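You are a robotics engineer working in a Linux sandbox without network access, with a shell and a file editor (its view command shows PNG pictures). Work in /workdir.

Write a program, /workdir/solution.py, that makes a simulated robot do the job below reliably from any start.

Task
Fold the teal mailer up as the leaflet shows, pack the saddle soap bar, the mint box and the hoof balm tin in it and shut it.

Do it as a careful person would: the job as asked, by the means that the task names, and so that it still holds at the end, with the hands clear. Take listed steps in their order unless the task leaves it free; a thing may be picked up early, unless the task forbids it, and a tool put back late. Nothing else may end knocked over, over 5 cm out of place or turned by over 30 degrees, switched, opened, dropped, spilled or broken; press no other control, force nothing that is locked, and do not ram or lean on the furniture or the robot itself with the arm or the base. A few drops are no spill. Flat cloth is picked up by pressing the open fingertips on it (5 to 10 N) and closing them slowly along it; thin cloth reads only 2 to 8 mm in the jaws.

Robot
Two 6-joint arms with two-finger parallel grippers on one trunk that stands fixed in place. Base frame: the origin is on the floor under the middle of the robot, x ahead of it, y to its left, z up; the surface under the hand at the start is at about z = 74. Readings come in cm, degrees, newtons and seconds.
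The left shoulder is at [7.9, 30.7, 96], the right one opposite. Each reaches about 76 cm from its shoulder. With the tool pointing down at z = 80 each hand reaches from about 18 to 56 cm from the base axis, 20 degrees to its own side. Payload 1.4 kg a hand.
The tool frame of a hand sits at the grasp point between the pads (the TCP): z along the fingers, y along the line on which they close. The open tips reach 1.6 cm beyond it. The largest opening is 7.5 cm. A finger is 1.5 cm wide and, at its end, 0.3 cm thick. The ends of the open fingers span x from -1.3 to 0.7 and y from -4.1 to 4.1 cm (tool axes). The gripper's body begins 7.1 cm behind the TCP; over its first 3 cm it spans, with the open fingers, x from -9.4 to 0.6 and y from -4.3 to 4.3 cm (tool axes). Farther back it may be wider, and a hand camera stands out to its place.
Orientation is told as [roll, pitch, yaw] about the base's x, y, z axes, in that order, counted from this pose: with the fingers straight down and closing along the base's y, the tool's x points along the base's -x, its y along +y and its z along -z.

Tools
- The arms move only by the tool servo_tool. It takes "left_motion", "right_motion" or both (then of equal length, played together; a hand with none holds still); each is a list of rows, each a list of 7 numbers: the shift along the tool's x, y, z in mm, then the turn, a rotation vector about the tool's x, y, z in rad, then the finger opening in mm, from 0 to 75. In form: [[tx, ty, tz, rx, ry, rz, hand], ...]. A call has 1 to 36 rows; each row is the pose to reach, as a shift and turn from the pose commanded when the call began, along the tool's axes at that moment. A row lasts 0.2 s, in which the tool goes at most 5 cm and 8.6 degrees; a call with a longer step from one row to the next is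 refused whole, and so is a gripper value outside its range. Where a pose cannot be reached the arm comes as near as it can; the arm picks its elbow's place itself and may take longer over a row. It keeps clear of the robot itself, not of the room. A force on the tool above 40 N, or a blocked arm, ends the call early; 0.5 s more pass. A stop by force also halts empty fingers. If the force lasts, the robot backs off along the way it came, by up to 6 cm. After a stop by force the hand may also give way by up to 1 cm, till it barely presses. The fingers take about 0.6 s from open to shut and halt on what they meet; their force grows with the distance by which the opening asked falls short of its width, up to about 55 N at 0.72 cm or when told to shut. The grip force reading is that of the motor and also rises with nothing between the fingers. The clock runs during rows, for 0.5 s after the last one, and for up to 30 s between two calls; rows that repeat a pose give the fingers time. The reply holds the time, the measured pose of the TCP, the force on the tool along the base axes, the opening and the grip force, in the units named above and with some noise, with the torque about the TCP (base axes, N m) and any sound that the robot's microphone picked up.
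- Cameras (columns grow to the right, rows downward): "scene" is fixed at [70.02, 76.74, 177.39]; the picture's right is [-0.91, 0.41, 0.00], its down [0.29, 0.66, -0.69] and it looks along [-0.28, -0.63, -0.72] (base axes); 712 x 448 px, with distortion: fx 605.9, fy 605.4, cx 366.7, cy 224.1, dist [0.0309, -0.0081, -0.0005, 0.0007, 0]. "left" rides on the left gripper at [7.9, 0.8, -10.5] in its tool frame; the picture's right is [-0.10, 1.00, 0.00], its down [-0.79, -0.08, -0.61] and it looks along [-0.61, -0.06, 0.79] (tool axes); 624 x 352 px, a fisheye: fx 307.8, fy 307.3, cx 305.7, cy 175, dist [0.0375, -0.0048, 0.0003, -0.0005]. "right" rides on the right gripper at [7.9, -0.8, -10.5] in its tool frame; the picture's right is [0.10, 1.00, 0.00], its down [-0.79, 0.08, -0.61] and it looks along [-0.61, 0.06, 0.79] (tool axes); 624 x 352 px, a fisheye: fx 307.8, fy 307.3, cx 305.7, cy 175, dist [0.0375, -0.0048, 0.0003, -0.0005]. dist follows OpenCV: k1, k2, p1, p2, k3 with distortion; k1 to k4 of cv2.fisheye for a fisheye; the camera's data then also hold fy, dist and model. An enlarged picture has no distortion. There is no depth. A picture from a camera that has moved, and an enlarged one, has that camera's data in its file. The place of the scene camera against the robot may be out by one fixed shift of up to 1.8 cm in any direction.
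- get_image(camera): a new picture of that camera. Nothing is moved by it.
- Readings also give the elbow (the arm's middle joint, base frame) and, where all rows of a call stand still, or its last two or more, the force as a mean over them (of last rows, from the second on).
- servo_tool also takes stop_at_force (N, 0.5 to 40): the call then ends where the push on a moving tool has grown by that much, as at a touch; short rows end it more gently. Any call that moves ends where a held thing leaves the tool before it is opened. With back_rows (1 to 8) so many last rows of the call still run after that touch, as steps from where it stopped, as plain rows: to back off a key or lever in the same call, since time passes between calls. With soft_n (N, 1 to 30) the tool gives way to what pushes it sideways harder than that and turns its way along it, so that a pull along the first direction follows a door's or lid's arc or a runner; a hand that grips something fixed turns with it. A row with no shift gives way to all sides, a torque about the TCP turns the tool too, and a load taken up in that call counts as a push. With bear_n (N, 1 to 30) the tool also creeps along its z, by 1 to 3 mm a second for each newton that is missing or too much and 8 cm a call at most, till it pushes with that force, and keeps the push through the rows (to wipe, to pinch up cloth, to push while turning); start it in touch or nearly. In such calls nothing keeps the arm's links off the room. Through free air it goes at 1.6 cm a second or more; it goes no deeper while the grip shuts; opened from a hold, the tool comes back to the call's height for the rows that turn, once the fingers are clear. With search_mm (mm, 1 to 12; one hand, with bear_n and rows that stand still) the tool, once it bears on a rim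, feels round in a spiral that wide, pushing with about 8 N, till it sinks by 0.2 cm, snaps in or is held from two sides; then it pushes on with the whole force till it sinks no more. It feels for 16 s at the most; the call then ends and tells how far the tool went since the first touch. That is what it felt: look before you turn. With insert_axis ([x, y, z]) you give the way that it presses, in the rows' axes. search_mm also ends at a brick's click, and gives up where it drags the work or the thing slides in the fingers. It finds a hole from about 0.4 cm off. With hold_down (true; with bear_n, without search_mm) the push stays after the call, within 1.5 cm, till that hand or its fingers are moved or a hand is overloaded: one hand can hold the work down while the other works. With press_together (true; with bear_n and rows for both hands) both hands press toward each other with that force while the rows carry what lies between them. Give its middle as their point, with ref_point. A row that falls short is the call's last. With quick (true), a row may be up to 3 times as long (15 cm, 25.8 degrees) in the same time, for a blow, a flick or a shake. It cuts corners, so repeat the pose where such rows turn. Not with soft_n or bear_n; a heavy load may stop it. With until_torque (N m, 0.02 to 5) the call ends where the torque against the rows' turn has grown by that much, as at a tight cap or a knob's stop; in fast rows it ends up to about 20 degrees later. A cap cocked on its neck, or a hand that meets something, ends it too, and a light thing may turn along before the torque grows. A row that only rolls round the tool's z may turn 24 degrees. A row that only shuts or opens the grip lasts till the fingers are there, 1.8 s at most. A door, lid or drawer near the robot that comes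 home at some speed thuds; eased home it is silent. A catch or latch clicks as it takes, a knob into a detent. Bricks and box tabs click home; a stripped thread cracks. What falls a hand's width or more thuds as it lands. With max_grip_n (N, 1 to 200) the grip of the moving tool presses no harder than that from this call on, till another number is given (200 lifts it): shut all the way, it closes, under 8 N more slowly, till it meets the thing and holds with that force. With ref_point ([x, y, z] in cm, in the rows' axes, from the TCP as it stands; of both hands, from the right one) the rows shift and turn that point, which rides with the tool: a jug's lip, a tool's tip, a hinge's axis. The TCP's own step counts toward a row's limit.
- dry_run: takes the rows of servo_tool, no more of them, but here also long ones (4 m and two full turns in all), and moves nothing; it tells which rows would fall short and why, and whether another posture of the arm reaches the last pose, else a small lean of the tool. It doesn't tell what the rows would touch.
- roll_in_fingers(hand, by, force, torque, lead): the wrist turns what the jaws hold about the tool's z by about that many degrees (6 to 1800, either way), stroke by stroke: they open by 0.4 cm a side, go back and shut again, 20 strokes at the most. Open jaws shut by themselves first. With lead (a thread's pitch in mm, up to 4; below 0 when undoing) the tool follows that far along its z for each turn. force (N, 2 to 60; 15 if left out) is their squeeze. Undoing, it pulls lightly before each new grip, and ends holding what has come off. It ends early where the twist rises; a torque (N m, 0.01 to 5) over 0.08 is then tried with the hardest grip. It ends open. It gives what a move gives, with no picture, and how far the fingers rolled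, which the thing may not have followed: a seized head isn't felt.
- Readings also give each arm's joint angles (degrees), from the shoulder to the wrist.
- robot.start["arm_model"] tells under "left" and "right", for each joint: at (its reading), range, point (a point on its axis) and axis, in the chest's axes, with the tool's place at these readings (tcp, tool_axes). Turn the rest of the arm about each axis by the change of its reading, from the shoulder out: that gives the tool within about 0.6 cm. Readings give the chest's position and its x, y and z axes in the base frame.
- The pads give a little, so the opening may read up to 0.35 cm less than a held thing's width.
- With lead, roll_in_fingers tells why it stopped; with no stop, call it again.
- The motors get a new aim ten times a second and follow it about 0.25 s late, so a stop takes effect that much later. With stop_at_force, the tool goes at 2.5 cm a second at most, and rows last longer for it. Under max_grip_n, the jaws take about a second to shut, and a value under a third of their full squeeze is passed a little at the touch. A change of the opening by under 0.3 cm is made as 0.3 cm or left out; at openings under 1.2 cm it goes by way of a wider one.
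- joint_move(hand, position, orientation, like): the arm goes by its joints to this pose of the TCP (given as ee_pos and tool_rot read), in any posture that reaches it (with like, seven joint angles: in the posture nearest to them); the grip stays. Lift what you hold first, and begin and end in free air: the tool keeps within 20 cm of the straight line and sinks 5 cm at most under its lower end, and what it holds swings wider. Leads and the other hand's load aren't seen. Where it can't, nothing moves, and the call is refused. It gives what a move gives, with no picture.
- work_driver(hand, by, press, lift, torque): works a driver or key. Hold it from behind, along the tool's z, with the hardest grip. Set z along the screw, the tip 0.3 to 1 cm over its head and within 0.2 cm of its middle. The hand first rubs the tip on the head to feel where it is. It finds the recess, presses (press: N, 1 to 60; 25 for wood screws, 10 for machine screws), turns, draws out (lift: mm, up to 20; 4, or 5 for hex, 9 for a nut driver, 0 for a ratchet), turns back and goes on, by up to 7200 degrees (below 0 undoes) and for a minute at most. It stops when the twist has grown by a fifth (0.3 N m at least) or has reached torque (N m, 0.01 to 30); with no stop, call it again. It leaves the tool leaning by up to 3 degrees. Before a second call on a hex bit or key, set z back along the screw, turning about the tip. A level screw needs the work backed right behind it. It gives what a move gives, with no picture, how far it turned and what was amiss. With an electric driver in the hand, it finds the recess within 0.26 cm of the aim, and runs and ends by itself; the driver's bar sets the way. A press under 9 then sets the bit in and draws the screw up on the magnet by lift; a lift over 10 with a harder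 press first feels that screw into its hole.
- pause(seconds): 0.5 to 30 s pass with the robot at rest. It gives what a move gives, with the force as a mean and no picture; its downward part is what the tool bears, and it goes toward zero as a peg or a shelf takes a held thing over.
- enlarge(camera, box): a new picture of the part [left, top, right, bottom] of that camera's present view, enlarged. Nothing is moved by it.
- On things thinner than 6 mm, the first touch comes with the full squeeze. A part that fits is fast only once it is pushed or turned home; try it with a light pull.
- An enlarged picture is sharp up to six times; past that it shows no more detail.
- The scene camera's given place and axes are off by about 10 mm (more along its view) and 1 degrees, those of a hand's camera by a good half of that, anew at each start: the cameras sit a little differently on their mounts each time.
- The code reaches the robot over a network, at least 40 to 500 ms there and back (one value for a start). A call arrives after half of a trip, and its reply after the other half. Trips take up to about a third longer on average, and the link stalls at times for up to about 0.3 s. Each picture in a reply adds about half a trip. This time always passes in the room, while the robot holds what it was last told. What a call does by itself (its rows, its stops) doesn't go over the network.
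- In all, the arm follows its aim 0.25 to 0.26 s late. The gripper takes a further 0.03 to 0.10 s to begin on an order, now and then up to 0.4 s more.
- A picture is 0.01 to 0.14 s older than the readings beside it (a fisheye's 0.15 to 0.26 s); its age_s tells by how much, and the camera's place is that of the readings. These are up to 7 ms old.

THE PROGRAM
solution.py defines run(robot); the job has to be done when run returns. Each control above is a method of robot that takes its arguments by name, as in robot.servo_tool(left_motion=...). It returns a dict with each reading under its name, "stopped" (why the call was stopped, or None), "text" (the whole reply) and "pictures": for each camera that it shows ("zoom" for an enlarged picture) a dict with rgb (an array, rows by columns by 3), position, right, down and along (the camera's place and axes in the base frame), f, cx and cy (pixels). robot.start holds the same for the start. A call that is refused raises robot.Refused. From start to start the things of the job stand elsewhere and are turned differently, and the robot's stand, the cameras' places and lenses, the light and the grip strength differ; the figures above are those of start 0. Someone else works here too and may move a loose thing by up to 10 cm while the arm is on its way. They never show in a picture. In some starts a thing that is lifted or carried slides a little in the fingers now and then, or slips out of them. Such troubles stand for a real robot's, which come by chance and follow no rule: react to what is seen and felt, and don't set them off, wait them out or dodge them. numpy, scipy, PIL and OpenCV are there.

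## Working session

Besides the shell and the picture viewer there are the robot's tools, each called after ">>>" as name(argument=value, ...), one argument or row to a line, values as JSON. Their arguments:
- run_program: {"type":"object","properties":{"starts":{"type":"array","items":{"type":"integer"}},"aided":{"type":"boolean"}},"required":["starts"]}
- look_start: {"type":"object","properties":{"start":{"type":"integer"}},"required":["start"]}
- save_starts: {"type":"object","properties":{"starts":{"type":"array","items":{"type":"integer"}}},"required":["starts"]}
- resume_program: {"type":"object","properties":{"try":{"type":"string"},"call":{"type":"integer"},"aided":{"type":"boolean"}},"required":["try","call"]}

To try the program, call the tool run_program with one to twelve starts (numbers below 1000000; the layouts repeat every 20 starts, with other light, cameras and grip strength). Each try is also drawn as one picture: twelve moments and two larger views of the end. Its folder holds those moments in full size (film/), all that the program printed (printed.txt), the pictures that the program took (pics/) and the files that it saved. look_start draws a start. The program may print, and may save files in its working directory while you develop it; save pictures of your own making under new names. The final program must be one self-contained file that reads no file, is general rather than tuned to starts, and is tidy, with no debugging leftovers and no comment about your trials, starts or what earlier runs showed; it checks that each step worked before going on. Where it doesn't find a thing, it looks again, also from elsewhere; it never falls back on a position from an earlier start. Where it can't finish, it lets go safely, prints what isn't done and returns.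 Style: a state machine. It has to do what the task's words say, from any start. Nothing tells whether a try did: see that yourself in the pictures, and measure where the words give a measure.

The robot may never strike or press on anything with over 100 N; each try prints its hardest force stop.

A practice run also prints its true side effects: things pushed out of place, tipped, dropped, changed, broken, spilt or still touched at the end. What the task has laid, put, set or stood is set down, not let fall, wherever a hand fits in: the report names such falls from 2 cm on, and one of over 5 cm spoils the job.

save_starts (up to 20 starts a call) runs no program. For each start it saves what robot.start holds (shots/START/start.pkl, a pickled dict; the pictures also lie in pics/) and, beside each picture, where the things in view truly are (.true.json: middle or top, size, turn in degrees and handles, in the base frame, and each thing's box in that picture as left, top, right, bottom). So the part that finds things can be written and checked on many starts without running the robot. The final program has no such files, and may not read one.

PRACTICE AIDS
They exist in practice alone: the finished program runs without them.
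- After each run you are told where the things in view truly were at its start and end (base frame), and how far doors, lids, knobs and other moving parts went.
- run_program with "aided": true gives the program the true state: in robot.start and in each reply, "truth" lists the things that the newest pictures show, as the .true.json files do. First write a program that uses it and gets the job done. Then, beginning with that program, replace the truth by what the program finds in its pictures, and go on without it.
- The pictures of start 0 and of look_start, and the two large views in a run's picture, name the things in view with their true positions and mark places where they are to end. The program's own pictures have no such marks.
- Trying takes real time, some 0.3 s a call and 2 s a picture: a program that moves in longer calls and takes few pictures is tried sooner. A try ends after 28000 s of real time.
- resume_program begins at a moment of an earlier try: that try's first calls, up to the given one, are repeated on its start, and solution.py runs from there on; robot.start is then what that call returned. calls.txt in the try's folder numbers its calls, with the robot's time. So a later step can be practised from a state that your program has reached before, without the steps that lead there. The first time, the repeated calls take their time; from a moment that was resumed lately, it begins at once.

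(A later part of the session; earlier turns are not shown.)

```bash
cd /workdir; cat src/f_job.py
```

```text
# ---------------------------------------------------------------- the job

LOOK = Pose(vec(14, -4, 17), tool(55, (-28, 18)), 7.5)
ASIDE = Pose(vec(25, -4, 16), tool(35, (-20, 10)), 7.5)
SURVEY = [Pose(vec(*tip), tool(yaw, lean), 7.5) for tip, yaw, lean in (
    ((22, -9, 22), 0, (0, 0)), ((30, -4, 21), -65, (8, 8)), ((24, 3, 20), -10, (0, 14)),
    ((17, -5, 21), 70, (-8, 0)), ((15, -6, 15), 30, (-25, 0)))]
CLOSE_VIEWS = [Pose(vec(*tip), tool(yaw, lean), 7.5) for tip, yaw, lean in (
    ((16, 0, 7), 20, (10, 0)), ((8, -9, 8), 0, (0, 28)), ((3, -2, 8), -45, (0, 5)), ((6, 5, 10), 0, (0, 22)),
    ((5, 0, 8), 0, (-30, 0)), ((6, -5, 9), 45, (-18, 18)), ((8, 0, 8), 80, (-40, 0)), ((10, 3, 10), 60, (0, 0)))]

# Outlines on one side of the mailer: what has to lie on the table, and what the card and the hands take up
# in front of the leaflet.
FOOTING = [(10, -6), (10, 6), (2, -9.5)]
FLAT_OUTLINE = [(0, 28), (7, 27.6), (14, 19.5), (19, 14)]
LEAD_OUTLINE = [(25, 21), (29, 18), (31, 14)]
WORK_OUTLINE = [(0, 20), (12, 21), (25, 21), (33, 17), (39, 3)]

# Boxes (middle X, Y, half width, half depth) that the card sweeps, or in which the fingers pass low over the table.
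BLANK_ZONES = [(0, 0, 22.6, 5.4), (0, 4.8, 13.7, 16.3), (0, 24, 7.8, 3.2)]
SHOVEL_ZONE = (18, 14.5, 5.5, 7.5)
WORK_ZONES = [(0, 0.5, 31, 6.5), (0, 15, 14.5, 28.5)]

SHUT = {'lid': 90, 'tuck': 90, 'left wing': 90, 'right wing': 90}
TRIES, MORE_TRIES = 4, {'shift': 12, 'look': 12, 'wing': 7}
LEAST_AGREEMENT = 0.55


def outline(mailer, points, sides=(-1, 1)):
    return mailer.world([(side * x, y, 0) for side in sides for x, y in points])


class Plan:
    """The place for the first creases, which need the most room, the place for all the rest,
    and the hand that leads the first creases."""

    def __init__(self, ground):
        self.ground = ground
        grid = [SQUARE.but({'x': x, 'y': y, 'yaw': yaw})
                for x in np.arange(29.5, 42) for y in np.arange(-8, 9, 2) for yaw in (-95, -90, -85)]
        self.first, self.lead = min(((mailer, hand) for hand in ('right', 'left') for mailer in grid), key=self.flat_cost)
        self.work = min(grid, key=lambda mailer: self.cost(mailer, outline(mailer, WORK_OUTLINE), 1.2))

    def cost(self, mailer, reach, x_spread):
        lack = (np.maximum(-on_map(self.ground.room, reach), 0).max()
                + np.maximum(0.5 - on_map(self.ground.table, outline(mailer, FOOTING)), 0).max())
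        return (4 * lack + ((mailer['x'] - SQUARE['x']) / x_spread) ** 2
                + (mailer['y'] / 5) ** 2 + ((mailer['yaw'] + 90) / 4) ** 2)

    def flat_cost(self, choice):
        mailer, hand = choice
        reach = np.vstack([outline(mailer, FLAT_OUTLINE), outline(mailer, LEAD_OUTLINE, [SIDE[hand]])])
        return self.cost(mailer, reach, 6)

    def clearance(self, points, blank):
        """How far points lie from where the card and the fingers have yet to pass; blank is the mailer while flat."""
        zones = [(self.work, zone) for zone in WORK_ZONES]
        if blank:
            zones.append((self.first, vec(SIDE[self.lead], 1, 1, 1) * SHOVEL_ZONE))
            zones += [(blank.toward(self.first, part), zone) for part in (0.25, 0.5, 0.75, 1) for zone in BLANK_ZONES]
        beyond = np.array([np.abs(mailer.local(points)[..., :2] - zone[:2]) - zone[2:] for mailer, zone in zones])
        return (np.linalg.norm(np.maximum(beyond, 0), axis=-1) + np.minimum(beyond.max(-1), 0)).min(0)

    def parking_place(self, item, spot, others, blank, farthest):
        """The nearest place for this thing that is out of the way, handy and clear of the others."""
        hand, points = hand_for(spot.centre), MAP_POINTS.reshape(-1, 3)
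        reach = np.linalg.norm((points - arm_base(SIDE[hand]))[:, :2], axis=1)
        handy = (reach > 28) & (reach < farthest) & (SIDE[hand] * points[:, 1] < -10) & (points[:, 0] > 26)
        points, reach = points[handy], reach[handy]
        covered = footprint(item, points, bearing(hand, points))
        clear, inside = self.clearance(covered, blank).min(-1), on_map(self.ground.table, covered).min(-1)
        lacks = [(2 - clear) / 2, 5 * (1.2 - clear), (4 - inside) / 4, 5 * (0.5 - inside), 32 - reach, 30 - points[:, 0]]
        for other, (centre, heading, _) in others.items():
            apart = beside_item(other, vec(*centre[:2], heading)[None], covered.reshape(1, -1, 3)[..., :2])
            apart = apart.reshape(len(points), -1).min(-1)
            lacks += [(4 - apart) / 2, 10 * (2.2 - apart)]
        cost = 10 * np.maximum(lacks, 0).sum(0) + np.linalg.norm(points - spot.centre, axis=1) + np.abs(reach - 40) / 2
        return points[cost.argmin()]


class Job(Moves):
    """A state machine: after each step it looks, and the next state follows from what it then finds undone."""

    def __init__(self, robot):
        super().__init__(Rig(robot), None)
        self.carrier = Carrier(self.rig)
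        self.sessions, self.calibrated, self.lost = [], False, False
        self.ground = self.plan = self.lead = self.tin_hand = None
        self.spots, self.packed, self.locked = {}, set(), set()
        self.tries = Counter()

    def run(self):
        while state := self.next_state():
            self.tries[state] += 1
            if self.tries[state] > MORE_TRIES.get(state[0], TRIES):
                print('Not done:', ' '.join(state).replace('_', ' '), 'and what follows it.')
                return
            self.attempt(state)

    def attempt(self, state):
        try:
            getattr(self, state[0])(*state[1:])
        except (Setback, self.rig.robot.Refused) as setback:
            print(' '.join(state), '-', setback)
            self.recover()

    def next_state(self):
        mailer = self.mailer
        if mailer is None:
            return ('survey',)
        if self.lost:
            return ('look',)
        ears = {hand: min(mailer[f'{hand} front ear'], mailer[f'{hand} back ear']) for hand in HANDS}
        begun, flat = max(ears.values()) > 40, self.flat()
        if len(self.packed) == len(ITEMS) and self.opening() < 60:
            return None if self.opening() < 4 else ('press',) if self.opening() < 31 else ('close',)
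        for item in ITEMS:
            if not self.locked and self.tries['park', item.name] < TRIES and self.in_the_way(item):
                return 'park', item.name
        if not mailer.near(self.plan.first if flat else self.plan.work, 2.2, 4.5):
            return ('shift',)
        if not self.calibrated:
            return ('calibrate',)
        if flat:
            return ('crease',)
        for wall in ('back', 'front'):
            if not begun and mailer[wall] < 80 - 4 * self.tries[wall + '_wall',]:
                return (wall + '_wall',)
        for hand in (OTHER[self.lead], self.lead):
            if ears[hand] < 78 and mailer[f'{hand} outer'] < 70:
                return 'ears', hand
        for hand in (self.lead, OTHER[self.lead]):
            if not self.rolled(hand):
                return 'side', hand
            if hand not in self.locked:
                return 'lock', hand
        for item in ITEMS:
            if item.name not in self.packed:
                return 'pack', item.name
        if mailer['tuck'] < 58 and min(mailer[f'{hand} wing'] for hand in HANDS) < 40:
            return ('tuck',)
        for hand in HANDS:
            if mailer[f'{hand} wing'] < 87 - self.tries['wing', hand] / 3:
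                return 'wing', hand
        for hand in HANDS:
            if mailer[f'{hand} wing'] > 95 + 1.5 * self.tries['square_wing', hand]:
                return 'square_wing', hand
        return ('close',)

    def rolled(self, hand):
        return self.mailer[f'{hand} outer'] > 80 and self.mailer[f'{hand} top'] + self.mailer[f'{hand} inner'] > 165

    def flat(self):
        """The mailer, as long as its front and back creases are not broken."""
        if min(self.mailer['back'] - 22, self.mailer['front'] - 7) < 0:
            return self.mailer

    def in_the_way(self, item):
        spot = self.spots.get(item)
        return spot and self.plan.clearance(footprint(item, spot.centre, spot.heading), self.flat()).min() < 0.5

    # ------------------------------------------------------------ looking

    def others(self, item):
        return {other: spot for other, spot in self.spots.items() if other != item}

    def around(self, item=None):
        return Surroundings(self.rig.hands, self.mailer, self.others(item), self.ground)

    def both(self, pose, mailer=None, **options):
        goals = {hand: self.placed(hand, pose, mailer or self.stand()) for hand in HANDS}
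        self.rig.move({hand: self.around().route(hand, goal) if self.ground else self.rig.hands[hand].sweep(goal)
                       for hand, goal in goals.items()}, speed=3.5, turn=7, **options)

    def stand(self):
        """The frame for looking and waiting: the mailer's, as far as that is safe for the hands."""
        return SQUARE.but({'x': np.clip(self.mailer['x'], 34, 41), 'y': np.clip(self.mailer['y'], -8, 8)})

    def look(self, expected=None):
        """Finds the mailer anew, starting from the creases' expected angles; if need be, from elsewhere too."""
        self.mailer, self.lost, views = self.mailer.but(expected or {}), True, []
        for pose in (LOOK, SURVEY[0], SURVEY[3]):
            self.both(pose, rest=5)
            views += [self.rig.view(hand) for hand in HANDS]
            mailer, agreement = self.measure(views, self.mailer)
            if agreement < LEAST_AGREEMENT:
                mailer, agreement = self.measure(views, search_near(views, self.mailer))
            if agreement >= LEAST_AGREEMENT:
                self.mailer, self.lost = mailer, False
                return
        raise Setback('the mailer is not to be made out')

    def measure(self, views, expected):
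        fixed = [name for hand in self.locked for name in side_creases(hand)]
        return estimate(views, expected, [name for name in CREASES if name not in fixed])

    def check_in_place(self, hand):
        """Makes sure, with this hand's camera, that the mailer still stands where it was last seen."""
        mailer, agreement = self.measure([self.rig.view(hand)], self.mailer)
        if agreement < LEAST_AGREEMENT - 0.2 or not mailer.near(self.mailer, 1.8, 8):
            raise Setback('the mailer has moved')

    def in_box(self, points):
        return np.all(np.abs(self.mailer.local(points)[..., :2]) < (8, 4.6), -1)

    def find(self, item, views, boxed=False):
        if boxed:
            return find_item(item, views, self.in_box, CARD)
        return find_item(item, views, lambda points: on_map(self.ground.table, points) > 0)

    def fit_arms(self, blank, views):
        """Adds these views of the flat blank to the arms' calibration; gives the blank's true place."""
        sessions = self.sessions + [(blank, [view for view in views if fit_camera(view, blank) > 50])]
        for _ in range(2):
            if min(sum(view.hand == hand for view in sessions[-1][1]) for hand in HANDS) < 2:
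                raise Setback('too few pictures show the blank')
            blanks, misfits = calibrate(self.rig.hands, sessions)
            good = iter(misfits < 3)
            sessions = [(blank, [view for view in views if next(good)]) for blank, (_, views) in zip(blanks, sessions)]
            if misfits.max() < 3:
                break
        self.sessions = sessions
        self.rig.wait()
        for view in views:
            arm = self.rig.hands[view.hand]
            view.eye, view.axes = arm.camera(view.q + arm.deviation(view.q, view.lead))
        for arm in self.rig.hands.values():
            arm.recalibrated(self.rig.reply)
        return blanks[-1]

    def survey(self):
        views = []
        for pose in SURVEY:
            self.both(pose, SQUARE, rest=5)
            views += [self.rig.view(hand) for hand in HANDS]
        blank = search_blank(views)
        if blank is None:
            raise Setback('no flat mailer is in sight')
        self.mailer = self.fit_arms(blank, views)
        self.ground = Ground(views, self.mailer)
        self.plan = Plan(self.ground)
        self.lead = self.plan.lead
        self.spots = {item: spot for item in ITEMS if (spot := self.find(item, views))}

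    def calibrate(self):
        views, stand = [], self.stand().but({'x': max(self.mailer['x'], 36)})
        self.both(ASIDE)
        for hand, arm in self.rig.hands.items():
            for pose in [self.placed(hand, pose, stand) for pose in CLOSE_VIEWS] + [self.placed(hand, LOOK, self.stand())]:
                if arm.ease(pose) > 0:
                    self.rig.move({hand: [pose]}, speed=3, turn=6, rest=5)
                    views.append(self.rig.view(hand))
            self.go(hand, ASIDE, speed=3.5)
        self.mailer = self.fit_arms(self.mailer, views)
        self.calibrated = True
        self.look()

    def recover(self):
        """Lets go and backs out the way that the fingers came; the mailer has then to be found anew."""
        self.lost = self.mailer is not None
        for _ in range(3):
            try:
                return self.back_out()
            except (Setback, self.rig.robot.Refused) as setback:
                print('backing out -', setback)

    def back_out(self):
        rig, paths = self.rig, {}
        if rig.adrift:
            rig.regain()
        if rig.laden:
            self.carrier.put_aside(rig.laden)
        for hand, arm in rig.hands.items():
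            held = rig.at(hand).gap
            free = Pose(arm.pose.tip, arm.pose.R, min(held + 2, 7.5) if held > 0.1 else 0)
            away = [free._replace(tip=free.tip - back * free.R[:, 2] + rise * EZ) for back, rise in ((8, 1), (5, 1), (0, 5))]
            low = free.tip[2] < TABLE + 18
            paths[hand] = [free._replace(gap=arm.pose.gap), free, free, max(away, key=lambda pose: min(arm.ease(pose), 0)) if low else free]
        rig.move(paths, speed=1.5)

    # ------------------------------------------------------------ folding

    def shift(self):
        mailer, goal = self.mailer, self.plan.first if self.flat() else self.plan.work
        if mailer['front'] > 60:
            hand = max((self.lead, OTHER[self.lead]), key=lambda hand: min(12, self.rig.hands[hand].ease(
                *(self.placed(hand, self.astride_front(4, away), place) for place in (mailer, goal) for away in (0, 9)))))
            self.rig.move({OTHER[hand]: [self.placed(OTHER[hand], ASIDE, self.stand())]})
            self.drag_by_wall(hand, goal)
        else:
            self.drag(goal, [(12.5, 0), (19, 0)] + ([(11, 8), (10.5, 17)] if mailer['back'] < 12 else []))
        self.look()

    def crease(self):
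        """Breaks the front and the back crease, from under the lid."""
        lead, other = self.lead, OTHER[self.lead]
        cramped = np.clip((34.5 - self.mailer['x']) / 5, 0, 1)
        self.go(lead, Pose(vec(20, 10, 12), tool(10, (-15, 12)), 3.5))
        self.hold(other, 7, 15.5, 21, 3 + 12 * sind(self.mailer['back']), (-33, 8), 0.2)
        if self.mailer[f'{lead} wing'] < 8:
            self.scoop_wing(lead)
        self.slide_under_lid(lead)
        if self.where(lead)[0] > 7.8:
            raise Setback('the finger did not get under the lid')
        self.let_go(other, 3)
        self.hold(other, 2, -7.4, 22, 2.5, (-30 + 12 * cramped, -12 * cramped))
        self.tip_base(lead)
        self.let_go(other, 4)
        self.hold(other, 6.5, 0.3, 23, 3, (-35, 10 - 5 * cramped))
        self.raise_back_wall(lead)
        self.let_go(other, 8)
        self.go(lead, Pose(vec(21, 8, 12), tool(20, (-45, 10)), 7.5))
        self.look({'front': 18, 'back': 42, f'{lead} wing': 14})

    def back_wall(self):
        lead, other = self.lead, OTHER[self.lead]
        self.go(lead, Pose(vec(23, 5, 14), tool(50, (-48, 5)), 7.5))
        self.hold(other, 5.5, -1.5, 22, 4, (-38, 12))
        self.bend_back_wall(lead, 11 + 4 * self.tries['back_wall',])
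        self.let_go(other, 8)
        self.look({'back': 87, 'lid': -38, 'left back ear': -34, 'right back ear': -34})

    def front_wall(self):
        lead, other = self.lead, OTHER[self.lead]
        self.go(lead, Pose(vec(17, -10, 10), tool(85, (-38, 8))))
        self.hold(other, 5.5, 1.8, 22, 5)
        self.bend_front_wall(lead, 8 + 4 * self.tries['front_wall',])
        self.let_go(other, 10)
        self.look({'front': 87, 'left front ear': -14, 'right front ear': -14})

    def ears(self, hand):
        other, due = OTHER[hand], [wall for wall in ('front', 'back') if self.mailer[f'{hand} {wall} ear'] < 78]
        self.go(hand, Pose(vec(22, -2, 11), tool(10, (-48, 0))))
        self.clasp(other)
        self.mailer = self.mailer.but({'front': 90})
        for wall in due:
            self.fold_ear(hand, wall)
        self.go(hand, Pose(vec(22, 0, 12), tool(30, (-40, 0))))
        self.unclasp(other)
        self.look({'front': 84, 'back': min(self.mailer['back'], 72), **{f'{hand} {wall} ear': 93 for wall in due}})

    def side(self, hand):
        other, clicks = OTHER[hand], self.rig.clicks
        self.go(hand, Pose(vec(22, -1, 11), tool(10, (-48, 10))))
        self.clasp(other)
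        if self.mailer['back'] < 84:
            self.right_back_wall(hand)
        self.raise_side(hand)
        if not self.roll_side(hand):
            raise Setback('the inner wall did not roll over')
        self.unclasp(other)
        self.go(other, Pose(vec(22, -3, 14), tool(0, (-25, 15)), 5))
        self.lock_side(hand)
        if self.rig.clicks > clicks:
            self.locked.add(hand)
        self.unclasp(hand)
        self.look({'front': 88, 'back': 88, **{f'{hand} {part}': 90 for part in ('outer', 'top', 'inner', 'front ear', 'back ear')}})

    def lock(self, hand):
        clicks = self.rig.clicks
        self.go(OTHER[hand], ASIDE)
        self.press_ridge(hand)
        if self.rig.clicks > clicks or self.tries['lock', hand] > 1:
            self.locked.add(hand)
        self.look()

    def tuck(self):
        """One hand holds the lid upright while the other folds the tuck flap and the wing on its side."""
        holder = min(HANDS, key=lambda hand: (self.mailer[f'{hand} wing'] > 40, SIDE[hand] * (self.mailer['y'] + 1.5) < 0))
        other = OTHER[holder]
        self.go(holder, Pose(vec(24, 3, 15), tool(45, (-45, 0)), 7.5))
        self.clasp(other, force=12, height=3, opening=4)
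        self.clasp_lid(holder)
        self.unclasp(other)
        self.go(other, Pose(vec(12, 1, 24), tool(80, (-45, 12)), 4.5))
        self.fold_tuck(other, 117 + 7 * self.tries['tuck',])
        self.go(other, Pose(vec(16, 1, 21), tool(50, (-55, 10))))
        if self.mailer[f'{other} wing'] < 84:
            self.go(other, Pose(vec(20, 7, 16), tool(10, (-65, 10))))
            self.fold_wing(other, 156, 0.7)
        self.stand_lid(holder)
        self.unclasp(holder)
        self.look({'lid': -4, 'tuck': 74, f'{other} wing': 92})

    def wing(self, hand):
        other = OTHER[hand]
        self.go(hand, Pose(vec(24, 7, 15), tool(30, (-60, 10))))
        self.clasp(other, force=14, height=3, opening=4)
        lean, unbent = -self.mailer['lid'], self.mailer[f'{hand} wing'] < 40
        self.fold_wing(hand, 170, np.interp(lean, (6, 18), (2.8, 2.0)), 5.2 * sind(max(lean - 6, 0)) * unbent)
        self.unclasp(other)
        self.look({f'{hand} wing': 88})

    def square_wing(self, hand):
        self.go(OTHER[hand], ASIDE)
        self.ease_wing(hand)
        self.look({f'{hand} wing': 89})

    def over_lid(self):
        """Brings the nearer hand over the lid and the other one aside."""
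        hand = 'right' if self.mailer['y'] < 1.5 else 'left'
        self.go(OTHER[hand], ASIDE)
        self.go(hand, Pose(vec(14, 0, 23), tool(70, (-40, 10)), 6))
        return hand

    def close(self):
        hand = self.over_lid()
        self.take_lid(hand)
        self.lower_lid(hand)
        self.press_lid(hand, 12)
        self.look(SHUT)

    def press(self):
        hand = self.over_lid()
        self.go(hand, self.pressing_lid(self.opening() + 25, 0))
        self.go(hand, self.pressing_lid(self.opening(), 2), speed=0.8)
        self.press_lid(hand, 12 + 3 * self.tries['press',])
        self.look(SHUT)

    # ------------------------------------------------------------ packing

    def locate(self, item, hand=None):
        """Looks for a thing with this hand's camera, and then from one place after another till it is seen well."""
        self.spots.pop(item, None)
        spot, views = hand and self.find(item, [self.rig.view(hand)]), []
        for pose in SURVEY[:4]:
            if spot and spot.fit > 0.6:
                break
            self.both(pose, SQUARE, rest=5)
            views += [self.rig.view(hand) for hand in HANDS]
            spot = self.find(item, views) or spot
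        if not spot:
            raise Setback(f'the {item.name} is not in sight')
        self.spots[item] = spot
        return spot

    def look_closely(self, item, grasp, tolerance):
        """Whether the hand's camera finds the thing where the grasp expects it (None: nowhere); and the grasp set right."""
        found = self.find(item, [self.rig.view(grasp.hand)])
        if not found:
            return None, grasp
        shift, self.spots[item] = found.centre - self.spots[item].centre, found
        turn = wrap(found.heading - grasp.heading, 180) if item.length > item.width else 0
        return bool(np.linalg.norm(shift) < tolerance and abs(turn) < 12), grasp._replace(heading=grasp.heading + turn)

    def pick(self, item, leans=LEANS):
        """Finds the thing, brings it within reach if need be, and takes it once a close look agrees."""
        misses = 0
        self.both(ASIDE)
        for _ in range(7):
            spot, around = self.spots.get(item) or self.locate(item), self.around(item)
            grasp = around.grasp(item, spot, leans)
            if grasp is None:
                self.locate(item, self.carrier.fetch(item, spot, around.slide(item, spot, leans), around))
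                continue
            self.carrier.hover(grasp, spot, around)
            agreed, grasp = self.look_closely(item, grasp, 2.0)
            if agreed is None and misses < 2:
                misses += 1
                self.locate(item)
            elif agreed is not False:       # from low down the sheen may hide its colour; the grip will tell
                self.carrier.reach_round(grasp, self.spots[item])
                agreed, grasp = self.look_closely(item, grasp, 1.2)
                if agreed is not False:
                    spot = self.spots.pop(item)
                    self.carrier.take(item, grasp, spot)
                    return grasp, spot
                self.carrier.back_off(grasp.hand)
        raise Setback(f'the {item.name} could not be taken')

    def park(self, name):
        item = next(item for item in ITEMS if item.name == name)
        grasp, spot = self.pick(item)
        goal = self.plan.parking_place(item, spot, self.others(item), self.flat(), 49 + min(grasp.lean, 15) / 3)
        grasp = grasp._replace(heading=bearing(grasp.hand, goal))
        self.carrier.carry(item, grasp, goal, self.around())
        self.carrier.set_down(item, grasp, goal)
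        self.locate(item, grasp.hand)
        self.both(ASIDE)

    def pack(self, name):
        """The boxes go in side by side against the back wall, and the tin beside them, on the side that it comes from."""
        item = next(item for item in ITEMS if item.name == name)
        tin = item.length == item.width
        if not self.tin_hand:
            self.tin_hand = hand_for((self.spots.get(ITEMS[-1]) or self.locate(ITEMS[-1])).centre)
        side = SIDE[self.tin_hand]
        if self.tries['pack', name] > 1 and self.check_packed(item, self.tin_hand):
            return
        if tin:
            self.make_room(self.tin_hand)
        grasp, _ = self.pick(item, LEANS[:2] if tin else LEANS)
        hand, mailer = grasp.hand, self.mailer
        grasp = grasp._replace(heading=mailer['yaw'] + 90 + 90 * side * tin)
        slot, beside = mailer.world(side * item.slot * EX), mailer.world(vec(19 * SIDE[hand], -1, 0))
        self.carrier.carry(item, grasp, beside, self.around())
        self.check_in_place(OTHER[hand])
        self.rig.move({hand: [over(place, grasp, HEIGHT + 1.8, 0) for place in (beside, slot)]}, rest=4)
        self.carrier.set_down(item, grasp, slot, CARD, mailer.R @ (-0.8 * side * EX if tin else 1.1 * EY))
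        self.check_packed(item, hand)

    def check_packed(self, item, hand):
        """Looks into the box from above, and then at the mailer."""
        self.go(OTHER[hand], ASIDE)
        self.go(hand, Pose(vec(2, -1.5, 15), tool(0, (0, 8)), 7.5), rest=4)
        view = self.rig.view(hand)
        self.look()
        if self.find(item, [view], True):
            self.packed.add(item.name)
        return item.name in self.packed

    def make_room(self, hand):
        """Opens the fingers between the side wall and the boxes, which slides these together and away from it."""
        def pose(z, inner, outer):
            return Pose(vec((inner + outer) / 2, 1.1, z), tool(0, (0, 15)), outer - inner)

        self.go(OTHER[hand], ASIDE)
        self.go(hand, pose(10, 4.9, 6.1))
        self.go(hand, pose(1, 4.9, 6.1), speed=1.5, rest=1)
        self.go(hand, pose(1, 2.2, 7), speed=0.3, rest=2)
        self.go(hand, pose(1, 3, 6.6), pose(11, 3, 6.6), speed=1.5)


def run(robot):
    Job(robot).run()
```

```bash
cd /workdir; cat src/d_moves.py
```

```text
# ---------------------------------------------------------------- strokes

NO_PUSH = np.zeros(3)
OUTER_PAD = vec(0, -3.75, 1.6)
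CORNER = vec(0.7, 0, 1.6)
SQUARE = Mailer({'x': 38.5, 'y': 0, 'yaw': -90})
STRADDLE = tool(90, (-30, 0))
HELD_SLOPE = 80     # of the lid while a hand holds it
SET_TIME = 7        # s for which a crease is held bent, so that it springs back less


def swing(out, up, angle):
    """A flap's direction and its normal, once it is turned by angle from out toward up."""
    return cosd(angle) * out + sind(angle) * up, cosd(angle) * up - sind(angle) * out


def steps(first, last, step):
    return np.linspace(first, last, 1 + int(np.ceil(abs(last - first) / step)))


class Moves:
    """The strokes that fold the card. Their poses are told in the mailer's frame as for the right hand,
    by the place of the tool's point that does the work, and are mirrored for the left hand."""

    def __init__(self, rig, mailer):
        self.rig, self.mailer = rig, mailer

    def placed(self, hand, pose, mailer=None):
        mailer, side = mailer or self.mailer, SIDE[hand]
        mirror, at = vec(side, 1, 1), pose.at * vec(1, side, 1)
        R = mailer.R @ (mirror[:, None] * pose.R * vec(1, side, 1))
        return Pose(mailer.world(mirror * pose.tip) - R @ (at - TIP), R, pose.gap, mailer.R @ (mirror * pose.push), at)

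    def go(self, hand, *poses, **options):
        self.rig.move({hand: [self.placed(hand, pose) for pose in poses]}, **options)

    def where(self, hand):
        pose = self.rig.at(hand)
        return self.mailer.local(pose.tip + pose.R @ (self.rig.hands[hand].pose.at - TIP)) * vec(SIDE[hand], 1, 1)

    def shut(self, hand, force=200):
        """Shuts the jaws where they are and gives the width that they hold."""
        self.rig.move({hand: [self.rig.hands[hand].pose._replace(gap=0)]}, speed=4, rest=3, max_grip_n=force)
        return self.rig.at(hand).gap

    def pinch(self, hand, what):
        """Shuts the jaws on one layer of card, once the hand has got to where it was sent."""
        if np.linalg.norm(self.rig.at(hand).tip - self.rig.hands[hand].pose.tip) > 1.8 or not 0.05 < self.shut(hand) < 0.7:
            raise Setback(f'the {what} is not in the fingers')

    def hold(self, hand, x, y, force=22, above=5, lean=(-38, 0), brace=0.0):
        """Presses the fingertips on card that lies flat; brace is the share that pushes toward the other hand."""
        def pose(z, push=0):
            return Pose(vec(x, y, z), tool(90, lean), 0, -push * vec(brace, 0, 1))

        self.go(hand, pose(above), pose(2))
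        self.go(hand, pose(0.5), pose(0.5), pose(0.4, force), speed=0.5, rest=1)

    @staticmethod
    def astride_front(gap, away=0.0, height=3.0, push=0.0):
        return Pose(vec(4, -HALF_DEPTH, height) - away * STRADDLE[:, 2], STRADDLE, gap, -push * EZ)

    def clasp(self, hand, force=18, height=1.8, opening=5.5):
        """Pinches the front wall, which holds it upright, and presses the mailer down by it."""
        self.go(hand, self.astride_front(opening, 9, height))
        self.go(hand, self.astride_front(opening, 0, height), self.astride_front(2, 0, height), speed=1.2)
        self.pinch(hand, 'front wall')
        self.go(hand, self.astride_front(0, 0, height, force), rest=1)

    def tilt(self, hand, angle=5):
        """Rolls the clasped mailer toward this hand, so that its far side flap lifts; gives the pose before."""
        before, turn = self.rig.hands[hand].pose, rot(self.mailer.R[:, 1], SIDE[hand] * angle)
        pivot = self.mailer.world(SIDE[hand] * HALF_WIDTH * EX)
        self.rig.move({hand: [before._replace(push=NO_PUSH), Pose(pivot + turn @ (before.tip - pivot), turn @ before.R)]},
                      turn=2, rest=1)
        return before

    def unclasp(self, hand):
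        pose = self.rig.hands[hand].pose._replace(push=NO_PUSH)
        free = pose._replace(gap=5)
        self.rig.move({hand: [pose, free, free, free._replace(tip=free.tip - 9 * free.R[:, 2])]}, speed=1.5)

    def let_go(self, hand, rise=5):
        pose = self.rig.hands[hand].pose._replace(push=NO_PUSH)
        self.rig.move({hand: [pose, pose._replace(tip=pose.tip + rise * EZ)]})

    def drag(self, goal, spots):
        """Slides the mailer to goal under both hands' fingertips, each on the handiest of the spots on its side."""
        way = [self.mailer.toward(goal, part) for part in np.linspace(0, 1, 5)]

        def press(hand, spot, mailer, z=CARD, force=0, pull=NO_PUSH):
            R = self.placed(hand, Pose(EX, tool(80, (-24, 4))), SQUARE).R
            return Pose(mailer.world(vec(SIDE[hand] * spot[0], spot[1], z)), R, 0, pull - force * EZ)

        def handiness(hand, spot):
            poses = [press(hand, spot, mailer) for mailer in way]
            return min(self.rig.hands[hand].ease(*poses), 25, *(2 * (-SIDE[hand] * pose.tip[1]) + 10 for pose in poses))

        chosen = {hand: max(spots, key=lambda spot: handiness(hand, spot)) for hand in HANDS}

        def run(*stages, **options):
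            self.rig.move({hand: [press(hand, spot, *stage) for stage in stages] for hand, spot in chosen.items()},
                          **options)

        def pulled(hand, spot):
            pull = 3 * unit(press(hand, spot, way[-1]).tip - press(hand, spot, way[0]).tip)
            return [press(hand, spot, mailer, CARD, 5, pull) for mailer in way]

        def lags(mailer):
            return np.array([press(hand, spot, mailer).tip - self.rig.at(hand).tip for hand, spot in chosen.items()]) * vec(1, 1, 0)

        run((way[0], 14), (way[0], 5), (way[0], 2.5), speed=3)
        run((way[0], CARD), (way[0], CARD, 5), speed=0.6, rest=1)
        landing = lags(way[0])
        self.rig.move({hand: pulled(hand, spot) for hand, spot in chosen.items()}, speed=0.7, turn=2, rest=2)
        for _ in range(3):
            left = np.clip(lags(way[-1]) - landing, -1.2, 1.2)
            if np.abs(left).max() > 0.35:
                self.rig.move({hand: [arm.pose._replace(tip=arm.pose.tip + lag)]
                               for (hand, arm), lag in zip(self.rig.hands.items(), left)}, speed=0.4, rest=2)
        self.mailer = way[-1]
        run((way[-1], CARD), (way[-1], 12), speed=2)

    def drag_by_wall(self, hand, goal):
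        """Slides the mailer to goal by its front wall."""
        self.clasp(hand, force=2, height=3, opening=4)
        held = self.rig.hands[hand].pose
        tip, R = self.mailer.local(held.tip), self.mailer.R.T @ held.R
        way = [self.mailer.toward(goal, part) for part in np.linspace(0, 1, 5)]
        self.rig.move({hand: [held._replace(tip=mailer.world(tip), R=mailer.R @ R) for mailer in way]},
                      speed=0.7, turn=2, rest=2)
        self.mailer = way[-1]
        self.unclasp(hand)

    def scoop(self, hand, hinge, length, lean, peak, press=7):
        """Presses a pad against a flat flap's cut edge and carries that edge up along its arc."""
        def pose(place, push=NO_PUSH):
            return Pose(place, tool(0, lean), 3.5, push, TIP - 1.75 * EY)

        def arc(angle):
            push = -press * swing(EX, EZ, angle / 2)[0] + min(angle / 6, 1.5) * EZ
            return pose(hinge + length * swing(EX, EZ, angle)[0], push)

        landing = hinge + (length + 0.7) * EX
        self.go(hand, pose(landing + 3 * EZ))
        self.go(hand, pose(landing + EZ), pose(landing + 0.2 * EZ), pose(landing + 0.2 * EZ, -3 * EZ),
                speed=0.6, rest=2)
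        hinge = hinge + self.where(hand)[2] * EZ
        self.go(hand, pose(arc(0).tip, -2 * EX - 3 * EZ), pose(arc(0).tip, -press * EX - 3 * EZ), arc(0), speed=0.3)
        for angle in steps(16, peak + 26, 5):
            self.go(hand, arc(angle), speed=0.3, rest=1)
            out, _, up = self.where(hand) - hinge
            if up > length * sind(peak) or np.hypot(out, up) < length - 2:
                break
        self.go(hand, pose(arc(peak).tip), pose(landing + 0.7 * EX + up * EZ), speed=1)
        return np.hypot(out, up) > length - 2

    def scoop_wing(self, hand):
        return self.scoop(hand, vec(WING_HINGE, 17.2, 0), WING_END - WING_HINGE, (-10, 15), 24)

    @staticmethod
    def shovel(hinge, angle, push=0.0, x=6.8):
        """The lower pad under the lid, which is raised by angle about the crease at Y = hinge."""
        along, normal = swing(EY, EZ, angle)
        R = rot(EX, angle / 3) @ rot(EZ, -12) @ tool(0, (-70 - min(angle / 6, 5), 0))
        return Pose(vec(x, hinge, 0.3) + (13.3 - hinge) * along, R, 7.5, push * normal, OUTER_PAD)

    def slide_under_lid(self, hand):
        start, end = self.shovel(0, 0, x=14.5), self.shovel(0, 0, x=6.5)
        self.go(hand, Pose(vec(18, 13, 6), tool(0, (-35, 15)), 7.5), start._replace(tip=start.tip + vec(1, 0, 4)))
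        self.go(hand, start, start._replace(push=-EZ), speed=1, rest=1)
        self.go(hand, end._replace(push=-EZ - 2 * EX), speed=0.7, rest=1)

    def tip_base(self, hand):
        """With the front wall held down, raises all the rest and so breaks the front crease."""
        self.go(hand, *(self.shovel(-HALF_DEPTH, angle, min(angle / 4, 2)) for angle in steps(0, 56, 4)),
                speed=1.4, rest=2)
        self.go(hand, *(self.shovel(-HALF_DEPTH, angle) for angle in steps(56, 0, 7)), speed=2.4)

    def raise_back_wall(self, hand):
        self.go(hand, *(self.shovel(HALF_DEPTH, angle, min(angle / 2, 3.5)) for angle in steps(0, 74, 5)),
                speed=0.8, rest=2)
        self.go(hand, *(self.shovel(HALF_DEPTH, angle) for angle in steps(70, 25, 15)),
                self.shovel(HALF_DEPTH, 25, x=17), speed=1.8)

    def bend_back_wall(self, hand, press=15):
        """Takes the raised lid in the jaws and carries it forward and down, upright as it is. That sets the
        back wall upright and leaves the lid leaning back, out of the way."""
        def pose(wall, lid, gap, push=NO_PUSH, away=0.0):
            R = rot(EX, max(lid, 70) - 90) @ tool(90, (-64, 0))
            foot, up = vec(6.8, HALF_DEPTH, CARD / 2), swing(EY, EZ, wall)[0]
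            tip = foot + HEIGHT * up + 3.7 * swing(EY, EZ, lid)[0] + max(gap - CARD, 0) / 2 * R[:, 1] - away * R[:, 2]
            return Pose(foot + 4 * up, R, gap, push, TIP + R.T @ (foot + 4 * up - tip))

        def carry(wall, force):
            return pose(wall, 75, 0, force * swing(EY, EZ, wall + 15)[1])

        start = min(self.mailer['back'] + self.mailer['lid'] / 4, 76) - 16
        self.go(hand, self.shovel(HALF_DEPTH, start, x=17))
        self.go(hand, self.shovel(HALF_DEPTH, start), speed=1.5)
        self.go(hand, *(self.shovel(HALF_DEPTH, angle, 2.5) for angle in steps(start + 6, 76, 6)), speed=1, rest=1)
        self.go(hand, pose(82, 82, 7.5, -EY), pose(82, 82, 2, -EY), speed=1.2, rest=1)
        self.pinch(hand, 'lid')
        self.go(hand, *(carry(wall, 7) for wall in steps(95, 140, 7)), carry(148, press), speed=0.5, rest=1)
        self.rig.wait(SET_TIME)
        self.go(hand, *(carry(wall, 0) for wall in steps(145, 100, 15)), speed=1)
        self.go(hand, pose(100, 75, 1)._replace(gap=7.5), rest=1)
        self.go(hand, pose(100, 82, 1, away=9)._replace(gap=7.5), speed=2)

    def right_back_wall(self, hand):
        """Pushes the back wall upright again after the ears have tipped it out."""
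        def pose(angle, push=0.0, away=0.0):
            along, normal = swing(EY, EZ, angle)
            place = vec(7.5 + away, HALF_DEPTH, CARD / 2) + 4 * along - 0.8 * normal
            return Pose(place, tool(0, (-70, 0)), 0, push * normal)

        start = self.mailer['back'] - 15
        self.go(hand, pose(start, 0, 9), pose(start))
        self.go(hand, pose(85, 1), pose(99, 2), speed=0.8, rest=2)
        self.go(hand, pose(70), pose(70, 0, 9), speed=1.5)

    def bend_front_wall(self, hand, press=12):
        """Takes the raised edge on the finger's side, then bends the wall over with the tip till it has set."""
        hinge, rest = vec(3, -HALF_DEPTH, CARD / 2), min(self.mailer['front'], 70)

        def pose(angle, push=5.2):
            along, normal = swing(-EY, EZ, angle)
            if angle < 80:
                place, push = hinge + (FRONT_END - HALF_DEPTH) * along - vec(0, 0.65, 2), 0.6 * push * EY
            else:
                place = hinge + 4.6 * along - np.interp(angle, (100, 150), (0.5, 0.25)) * normal
                push = push * swing(-EY, EZ, angle - 10)[1]
            return Pose(np.maximum(place, vec(-99, -99, 0.7)), tool(90, (-38, 8)), 0, push)

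        first, last = pose(rest, 0), pose(72, 0)
        self.go(hand, first._replace(tip=first.tip + vec(0, -1.2, 2.5)), speed=1.5)
        self.go(hand, first._replace(tip=first.tip - 1.2 * EY), speed=0.5, rest=1)
        self.go(hand, first, *map(pose, steps(rest, 140, 6)), speed=0.7, rest=2)
        self.go(hand, pose(149, press), speed=0.7)
        self.rig.wait(SET_TIME)
        self.go(hand, *(pose(angle, 0) for angle in steps(146, 72, 12)), last._replace(tip=last.tip + 6 * EZ),
                speed=1.2)

    def fold_ear(self, hand, wall):
        """Circles the ear's hinge with the fingertip, low down, where the push tips the wall least."""
        back = 1 if wall == 'back' else -1
        up, inward = swing(back * EY, EZ, self.mailer[wall])
        hinge = vec(EAR_HINGE, back * HALF_DEPTH, CARD / 2) + 2.0 * up
        rest = min(self.mailer[f'{hand} {wall} ear'], 40)

        def pose(angle, push=0.0, away=0.0):
            along, normal = swing(EX, inward, angle)
            R = rot(EZ, -np.interp(angle, (40, 130), (0, 20 + 20 * back))) @ tool(0, (-61, 0))
            radius = np.interp(angle, (0, 40, 110, 150), (3.2, 2.4, 2.4, 3.1))
            return Pose(hinge + radius * along - 0.6 * normal - away * R[:, 2], R, 0, push * normal)

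        behind = pose(rest - 35)
        behind = behind._replace(tip=behind.tip + (min(rest, 0) / 25 - 0.6 - 0.6 * back) * inward)
        self.go(hand, behind._replace(tip=behind.tip - 7 * behind.R[:, 2]))
        self.go(hand, behind, speed=1.5, rest=1)
        self.go(hand, *(pose(angle, np.interp(angle, (30, 110), (0.8, 1.7))) for angle in steps(rest - 10, 160 + 8 * back, 12)),
                speed=0.8)
        self.rig.wait(SET_TIME / 2)
        self.go(hand, *map(pose, steps(150, 65, 20)), pose(65, 0, 8), speed=1.5)

    @staticmethod
    def side_wall(outer, inner, reach):
        """The point on the inner wall's underside at reach from its hinge, and the way into the card there,
        with the outer wall at the angle outer and the inner one at the angle inner to the table."""
        along, normal = swing(EX, EZ, inner)
        corner = (vec(HALF_WIDTH, 0, CARD / 2) + (TOP_HINGE - HALF_WIDTH) * swing(EX, EZ, outer)[0]
                  + (INNER_HINGE - TOP_HINGE) * swing(EX, EZ, max(0.72 * outer + 0.28 * inner, min(inner - 50, 180)))[0])
        return corner + reach * along - CARD / 2 * normal, normal

    def raise_side(self, hand):
        """Slides the lower finger under the side flap while the other hand tilts the mailer, and stands it up."""
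        def pose(outer, inner, push=0.0, away=0.0):
            place, normal = self.side_wall(outer, inner, 2.5)
            R = rot(EY, 68) @ tool(0, (0, 20))
            return Pose(np.maximum(place + vec(away, 0, 0), vec(-99, -99, 0.5)), R, 7.5, push * normal, OUTER_PAD)

        start = pose(0, 0, away=5)
        self.go(hand, start._replace(tip=start.tip + 4 * EZ))
        self.go(hand, start, speed=1.2)
        level = self.tilt(OTHER[hand])
        self.go(hand, pose(0, 0), speed=1, rest=1)
        self.rig.move({OTHER[hand]: [level._replace(push=NO_PUSH), level]})
        self.go(hand, *(pose(angle, 1.1 * angle, min(angle / 10, 1.2)) for angle in steps(5, 90, 8)), speed=1.1, rest=2)
        self.go(hand, pose(90, 120, 1.5), speed=1.1, rest=2)
        self.go(hand, pose(90, 100), pose(70, 80), pose(45, 55), pose(45, 55, away=5), speed=2)

    def roll_side(self, hand):
        """One fingertip leads the inner wall over and down while the other holds the outer wall up."""
        def pose(outer, inner, load=1.0, away=0.0):
            place = self.side_wall(outer, inner, np.interp(inner, (130, 170, 215, 240), (2.2, 1.5, 1.5, 2.3)))[0]
            lean = min((270 - inner) / 2, 60)
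            gap = (HALF_WIDTH + CARD / 2 - place[0]) / cosd(lean) if inner >= 150 else 3.4
            push = vec(np.interp(inner, (85, 115, 150, 180), (-1.3, -3.3, -1.8, 0.7)), 0,
                       np.interp(inner, (100, 120, 155, 225, 245), (0, -1.7, -5.5, -6, 0)))
            return Pose(place + away * EX, rot(EY, lean) @ tool(0, (0, 20)), gap, load * push, TIP + gap / 2 * EY)

        self.go(hand, pose(48, 60, 0, 4), rest=1)
        self.go(hand, pose(48, 60, 0), pose(70, 85), pose(89, 110), speed=1.2, rest=2)
        self.go(hand, *(pose(90, inner) for inner in steps(118, 235, 8)), speed=0.6, turn=4, rest=1)
        return self.where(hand)[0] < EAR_HINGE - 0.6

    def pinch_side(self, inner, lean, reach=4.6, squeeze=0.0, press=0.0):
        """The side wall between the fingers, with the inner fingertip low and the outer finger on its ridge."""
        place, across = self.side_wall(90, inner, reach)[0], swing(EX, EZ, lean)[0]
        ridge = vec(HALF_WIDTH + CARD / 2, 0, HEIGHT + CARD / 2)
        gap = max((ridge - place) @ across, (ridge - place)[0] / cosd(lean))
        return Pose(place + gap / 2 * across, rot(EY, -lean) @ tool(0, (0, 20)), gap - squeeze, -press * EZ)

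    def lock_side(self, hand, press=11, lean=16):
        """Lifts the inner wall's tab along the floor as the jaws close, then draws it down into its slot."""
        self.go(hand, self.pinch_side(238, -8, 3), self.pinch_side(240, 5, 4), self.pinch_side(243, lean),
                speed=0.6, turn=4, rest=1)
        self.go(hand, self.pinch_side(250, lean), *(self.pinch_side(inner, lean, squeeze=0.2, press=3) for inner in (258, 270)),
                speed=0.4, rest=2)
        self.go(hand, self.pinch_side(270, 0, squeeze=press / 55, press=press), turn=3, rest=4)

    def press_ridge(self, hand):
        """Presses on a rolled side wall, harder step by step, till its tab clicks home."""
        def pose(z, push=0):
            return Pose(vec(8.6, 0, HEIGHT + z), tool(90, (4, 10)), 0, -push * EZ)

        clicks = self.rig.clicks
        self.go(hand, pose(5), rest=1)
        self.go(hand, pose(1), pose(0.3), speed=0.8)
        for push in (6, 12, 17, 22):
            self.go(hand, pose(0.3, push), speed=0.8, rest=3)
            if self.rig.clicks > clicks or self.where(hand)[2] < HEIGHT - 1.2:
                break
        self.let_go(hand)

    def on_lid(self, x, reach, ahead=0.0):
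        """The point at reach from the lid's hinge and so far ahead of its inner face."""
        up, inward = swing(EY, EZ, self.mailer['back'] + self.mailer['lid'])
        hinge = vec(x, HALF_DEPTH, CARD / 2) + HEIGHT * swing(EY, EZ, self.mailer['back'])[0]
        return hinge + reach * up + ahead * inward

    def lid_turn(self, more=0.0):
        """The turn from an upright lid to the lid as it leans."""
        return rot(EX, self.mailer['back'] + self.mailer['lid'] - 90 + more)

    def holding_lid(self, slope, gap=0.0, ahead=0.0, push=0.0, press=0.0, away=0.0):
        """The fingers astride the open lid's side, with the lid at that slope."""
        R = rot(EX, max(slope, HELD_SLOPE) - 90) @ tool(90, (-66, 0))
        along, normal = swing(EY, EZ, slope)
        return Pose(self.on_lid(6.6, 0) + 5.2 * along + ahead * normal - away * R[:, 2], R, gap, push * normal - press * along)

    def clasp_lid(self, hand):
        """Takes the open lid between the fingers from the side and holds it nearly upright."""
        start = min(self.mailer['back'] + self.mailer['lid'], HELD_SLOPE)
        self.go(hand, self.holding_lid(start, 7.5, away=10))
        self.go(hand, self.holding_lid(start, 7.5), speed=1.5)
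        self.go(hand, *(self.holding_lid(slope, 4, 1.8, 2.5) for slope in steps(start, HELD_SLOPE + 8, 8)),
                self.holding_lid(HELD_SLOPE, 2), speed=1)
        self.pinch(hand, 'lid')
        self.mailer = self.mailer.but({'lid': HELD_SLOPE - self.mailer['back']})

    def stand_lid(self, hand):
        """Presses the mailer down by the clasped lid and bends that past the upright, so that it stays standing."""
        self.go(hand, self.holding_lid(HELD_SLOPE, press=6), self.holding_lid(100, push=1, press=6), speed=0.6, turn=4, rest=8)
        self.go(hand, self.holding_lid(88, press=3), self.holding_lid(88), speed=0.8, turn=4)

    def circle(self, hand, pose, hinge, axis, angle, peak, force, **options):
        """Leads a flap round its hinge along pose(angle, push). Each step starts from where the flap is felt
        to be, and the push grows where it lags. Gives the angle that it reached."""
        for _ in range(12):
            goal = min(angle + 30, peak + 4)
            self.go(hand, pose((angle + goal) / 2, force), pose(goal, force), speed=1.2, turn=6, rest=1, **options)
            wanted, found = (np.cross(axis, place - hinge) for place in (pose(goal, force).tip, self.where(hand)))
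            lag = np.degrees(np.arctan2(np.cross(found, wanted) @ axis, found @ wanted))
            angle, force = goal - lag, np.clip(force + 0.13 * lag, 1, 13)
            if angle > peak - 5:
                break
        return angle

    def fold_tuck(self, hand, peak):
        """The rear finger's pad leads the tuck flap over, then its tip bends it on and down. The other hand
        holds the lid, which still gives a little."""
        hinge, slope = self.on_lid(0.5, LID_LENGTH), self.mailer['back'] + self.mailer['lid']

        def pose(angle, push=0.0, behind=0.0, away=0.0):
            along, normal = swing(EY, EZ, slope + angle)
            R = rot(EX, np.clip(slope + angle, 85, 158) - 90) @ tool(90, (-45, 0))
            place = hinge + 3.5 * along - (behind + CARD / 2) * normal + 0.16 * push * normal[1] * EY - away * R[:, 2]
            return Pose(place, R, 4.5, push * normal, CORNER - 2.25 * EY)

        rest = min(self.mailer['tuck'], 70)
        self.go(hand, pose(rest, 0, 2.1, 7))
        self.go(hand, pose(rest, 0, 2.1), speed=1.5, rest=1)
        self.go(hand, pose(rest), *(pose(angle, 5) for angle in steps(rest + 12, 85, 10)), speed=0.5, turn=4)
        self.circle(hand, pose, hinge, EX, 85, peak, 5)
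        self.rig.wait(SET_TIME)
        self.go(hand, *map(pose, steps(peak - 10, 82, 15)), pose(82, 0, 1.5), pose(82, 0, 1.5, 7), speed=1.5)

    def fold_wing(self, hand, peak, give, follow=0.0):
        """Circles the wing's hinge with the fingertip. The lid follows forward by so much at first,
        and gives way backward at the end."""
        turn, rest = self.lid_turn(), min(self.mailer[f'{hand} wing'], 50)

        def pose(angle, push=0.0, away=0.0):
            along, normal = swing(EX, -turn[:, 1], angle)
            R = rot(turn[:, 2], -np.interp(angle, (40, 130), (8, 42))) @ tool(0, (-72, 0))
            hinge = self.on_lid(WING_HINGE, 5.2, np.interp(angle, (rest - 10, rest + 15, 110, 160), (0, follow, follow, -give)))
            place = hinge + np.interp(angle, (45, 80, 105, 135), (4, 3.4, 3.4, 4)) * along - 0.15 * normal
            return Pose(place - away * R[:, 2], R, 0, push * normal, CORNER)

        self.go(hand, pose(rest - 30, away=7))
        self.go(hand, pose(rest - 30), speed=1.5, rest=1)
        self.circle(hand, pose, self.on_lid(WING_HINGE, 5.2, follow), -turn[:, 2], rest - 5, peak, 2.2)
        self.rig.wait(SET_TIME / 2)
        self.go(hand, *map(pose, steps(peak - 10, 65, 20)), pose(65, 0, 8), speed=1.5)

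    def ease_wing(self, hand):
        """Closes the jaws loosely round a wing that leans in, and so sets it square: else it would land on the goods."""
        def pose(x, gap, away=0.0):
            R = tool(0, (0, 66))
            return Pose(self.on_lid(x, 5, 3.8) - away * R[:, 2], R, gap)

        self.go(hand, Pose(vec(14, -6, 16), tool(20, (-10, 45)), 4.5), pose(7.5, 4.5, 5))
        self.go(hand, pose(7.5, 4.5), speed=1.2, rest=1)
        self.go(hand, pose(WING_HINGE + 0.3, 0.9), speed=0.3, rest=3)
        self.go(hand, pose(WING_HINGE + 0.1, 3.5), speed=0.6, rest=1)
        self.go(hand, pose(WING_HINGE + 0.1, 3.5, 5), Pose(vec(14, -6, 16), tool(20, (-10, 45)), 4.5), speed=2)

    @staticmethod
    def on_closing_lid(opening, back_from_edge=0.0):
        """A point on the lid's middle line, with the lid at that angle above the rim."""
        return vec(0.5, HALF_DEPTH, HEIGHT + CARD / 2) + (LID_LENGTH - back_from_edge) * swing(-EY, EZ, opening)[0]

    def opening(self):
        """The lid's angle above the rim."""
        return 180 - self.mailer['back'] - self.mailer['lid']

    def take_lid(self, hand):
        """One fingertip bends the tuck flap well in and draws the lid over; then the jaws pinch the two."""
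        def pose(opening, tuck, gap, push=NO_PUSH, rise=0.0):
            opening = min(opening, self.opening())
            along, normal = swing(EY, EZ, 180 - opening + tuck)
            place = self.on_closing_lid(opening) + 3.4 * along - 0.15 * normal + rise * EZ
            R = rot(EX, np.interp(opening, (35, 60, 70, 100), (25, 0, 0, 8))) @ tool(90, (-35, 0))
            return Pose(place, R, gap, push, CORNER + gap / 2 * EY)

        tuck = self.mailer['tuck']
        self.go(hand, pose(180, tuck, 6, rise=3))
        self.go(hand, pose(180, tuck, 6, rise=0.6), pose(180, tuck, 6, -1.5 * EZ), speed=0.8, rest=1)
        self.go(hand, pose(92, 103, 5.5, -3 * EZ), pose(80, 118, 5, vec(0, 0.5, -4)),
                pose(64, 124, 3.7, vec(0, 0.5, -4.5)), speed=0.4, rest=1)
        self.go(hand, pose(63, 134, 2.8, -4.5 * EZ), speed=0.3, rest=2)

    def pressing_lid(self, opening, force, lean=-8, gap=5):
        """The rear finger on the lid."""
        place = self.on_closing_lid(opening, 3.3) + 0.15 * EZ
        return Pose(place, rot(EX, lean) @ tool(90, (-35, 0)), gap, -force * EZ, CORNER - gap / 2 * EY)

    def lower_lid(self, hand):
        """Carries the pinched tuck flap in behind the front wall, and leaves the lid under the rear finger."""
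        def pinch(opening):
            R = rot(EX, 65 - opening) @ tool(90, (-35, 0))
            place = self.on_closing_lid(opening) + 3.15 * swing(EY, EZ, -opening - 23)[0]
            return Pose(place, R, 2.8, -4.5 * EZ, CORNER)

        self.go(hand, *map(pinch, steps(min(self.opening(), 60), 24, 6)), speed=0.4, turn=2.5, rest=1)
        self.go(hand, self.pressing_lid(23, 4, 36, 3.4), self.pressing_lid(21, 4, 15, 4.5), self.pressing_lid(17, 4),
                speed=0.5, turn=4)

    def press_lid(self, hand, force):
        self.go(hand, self.pressing_lid(8, 5), self.pressing_lid(0, 8), self.pressing_lid(0, force), speed=0.4)
        self.rig.wait(SET_TIME)
        self.let_go(hand)
```

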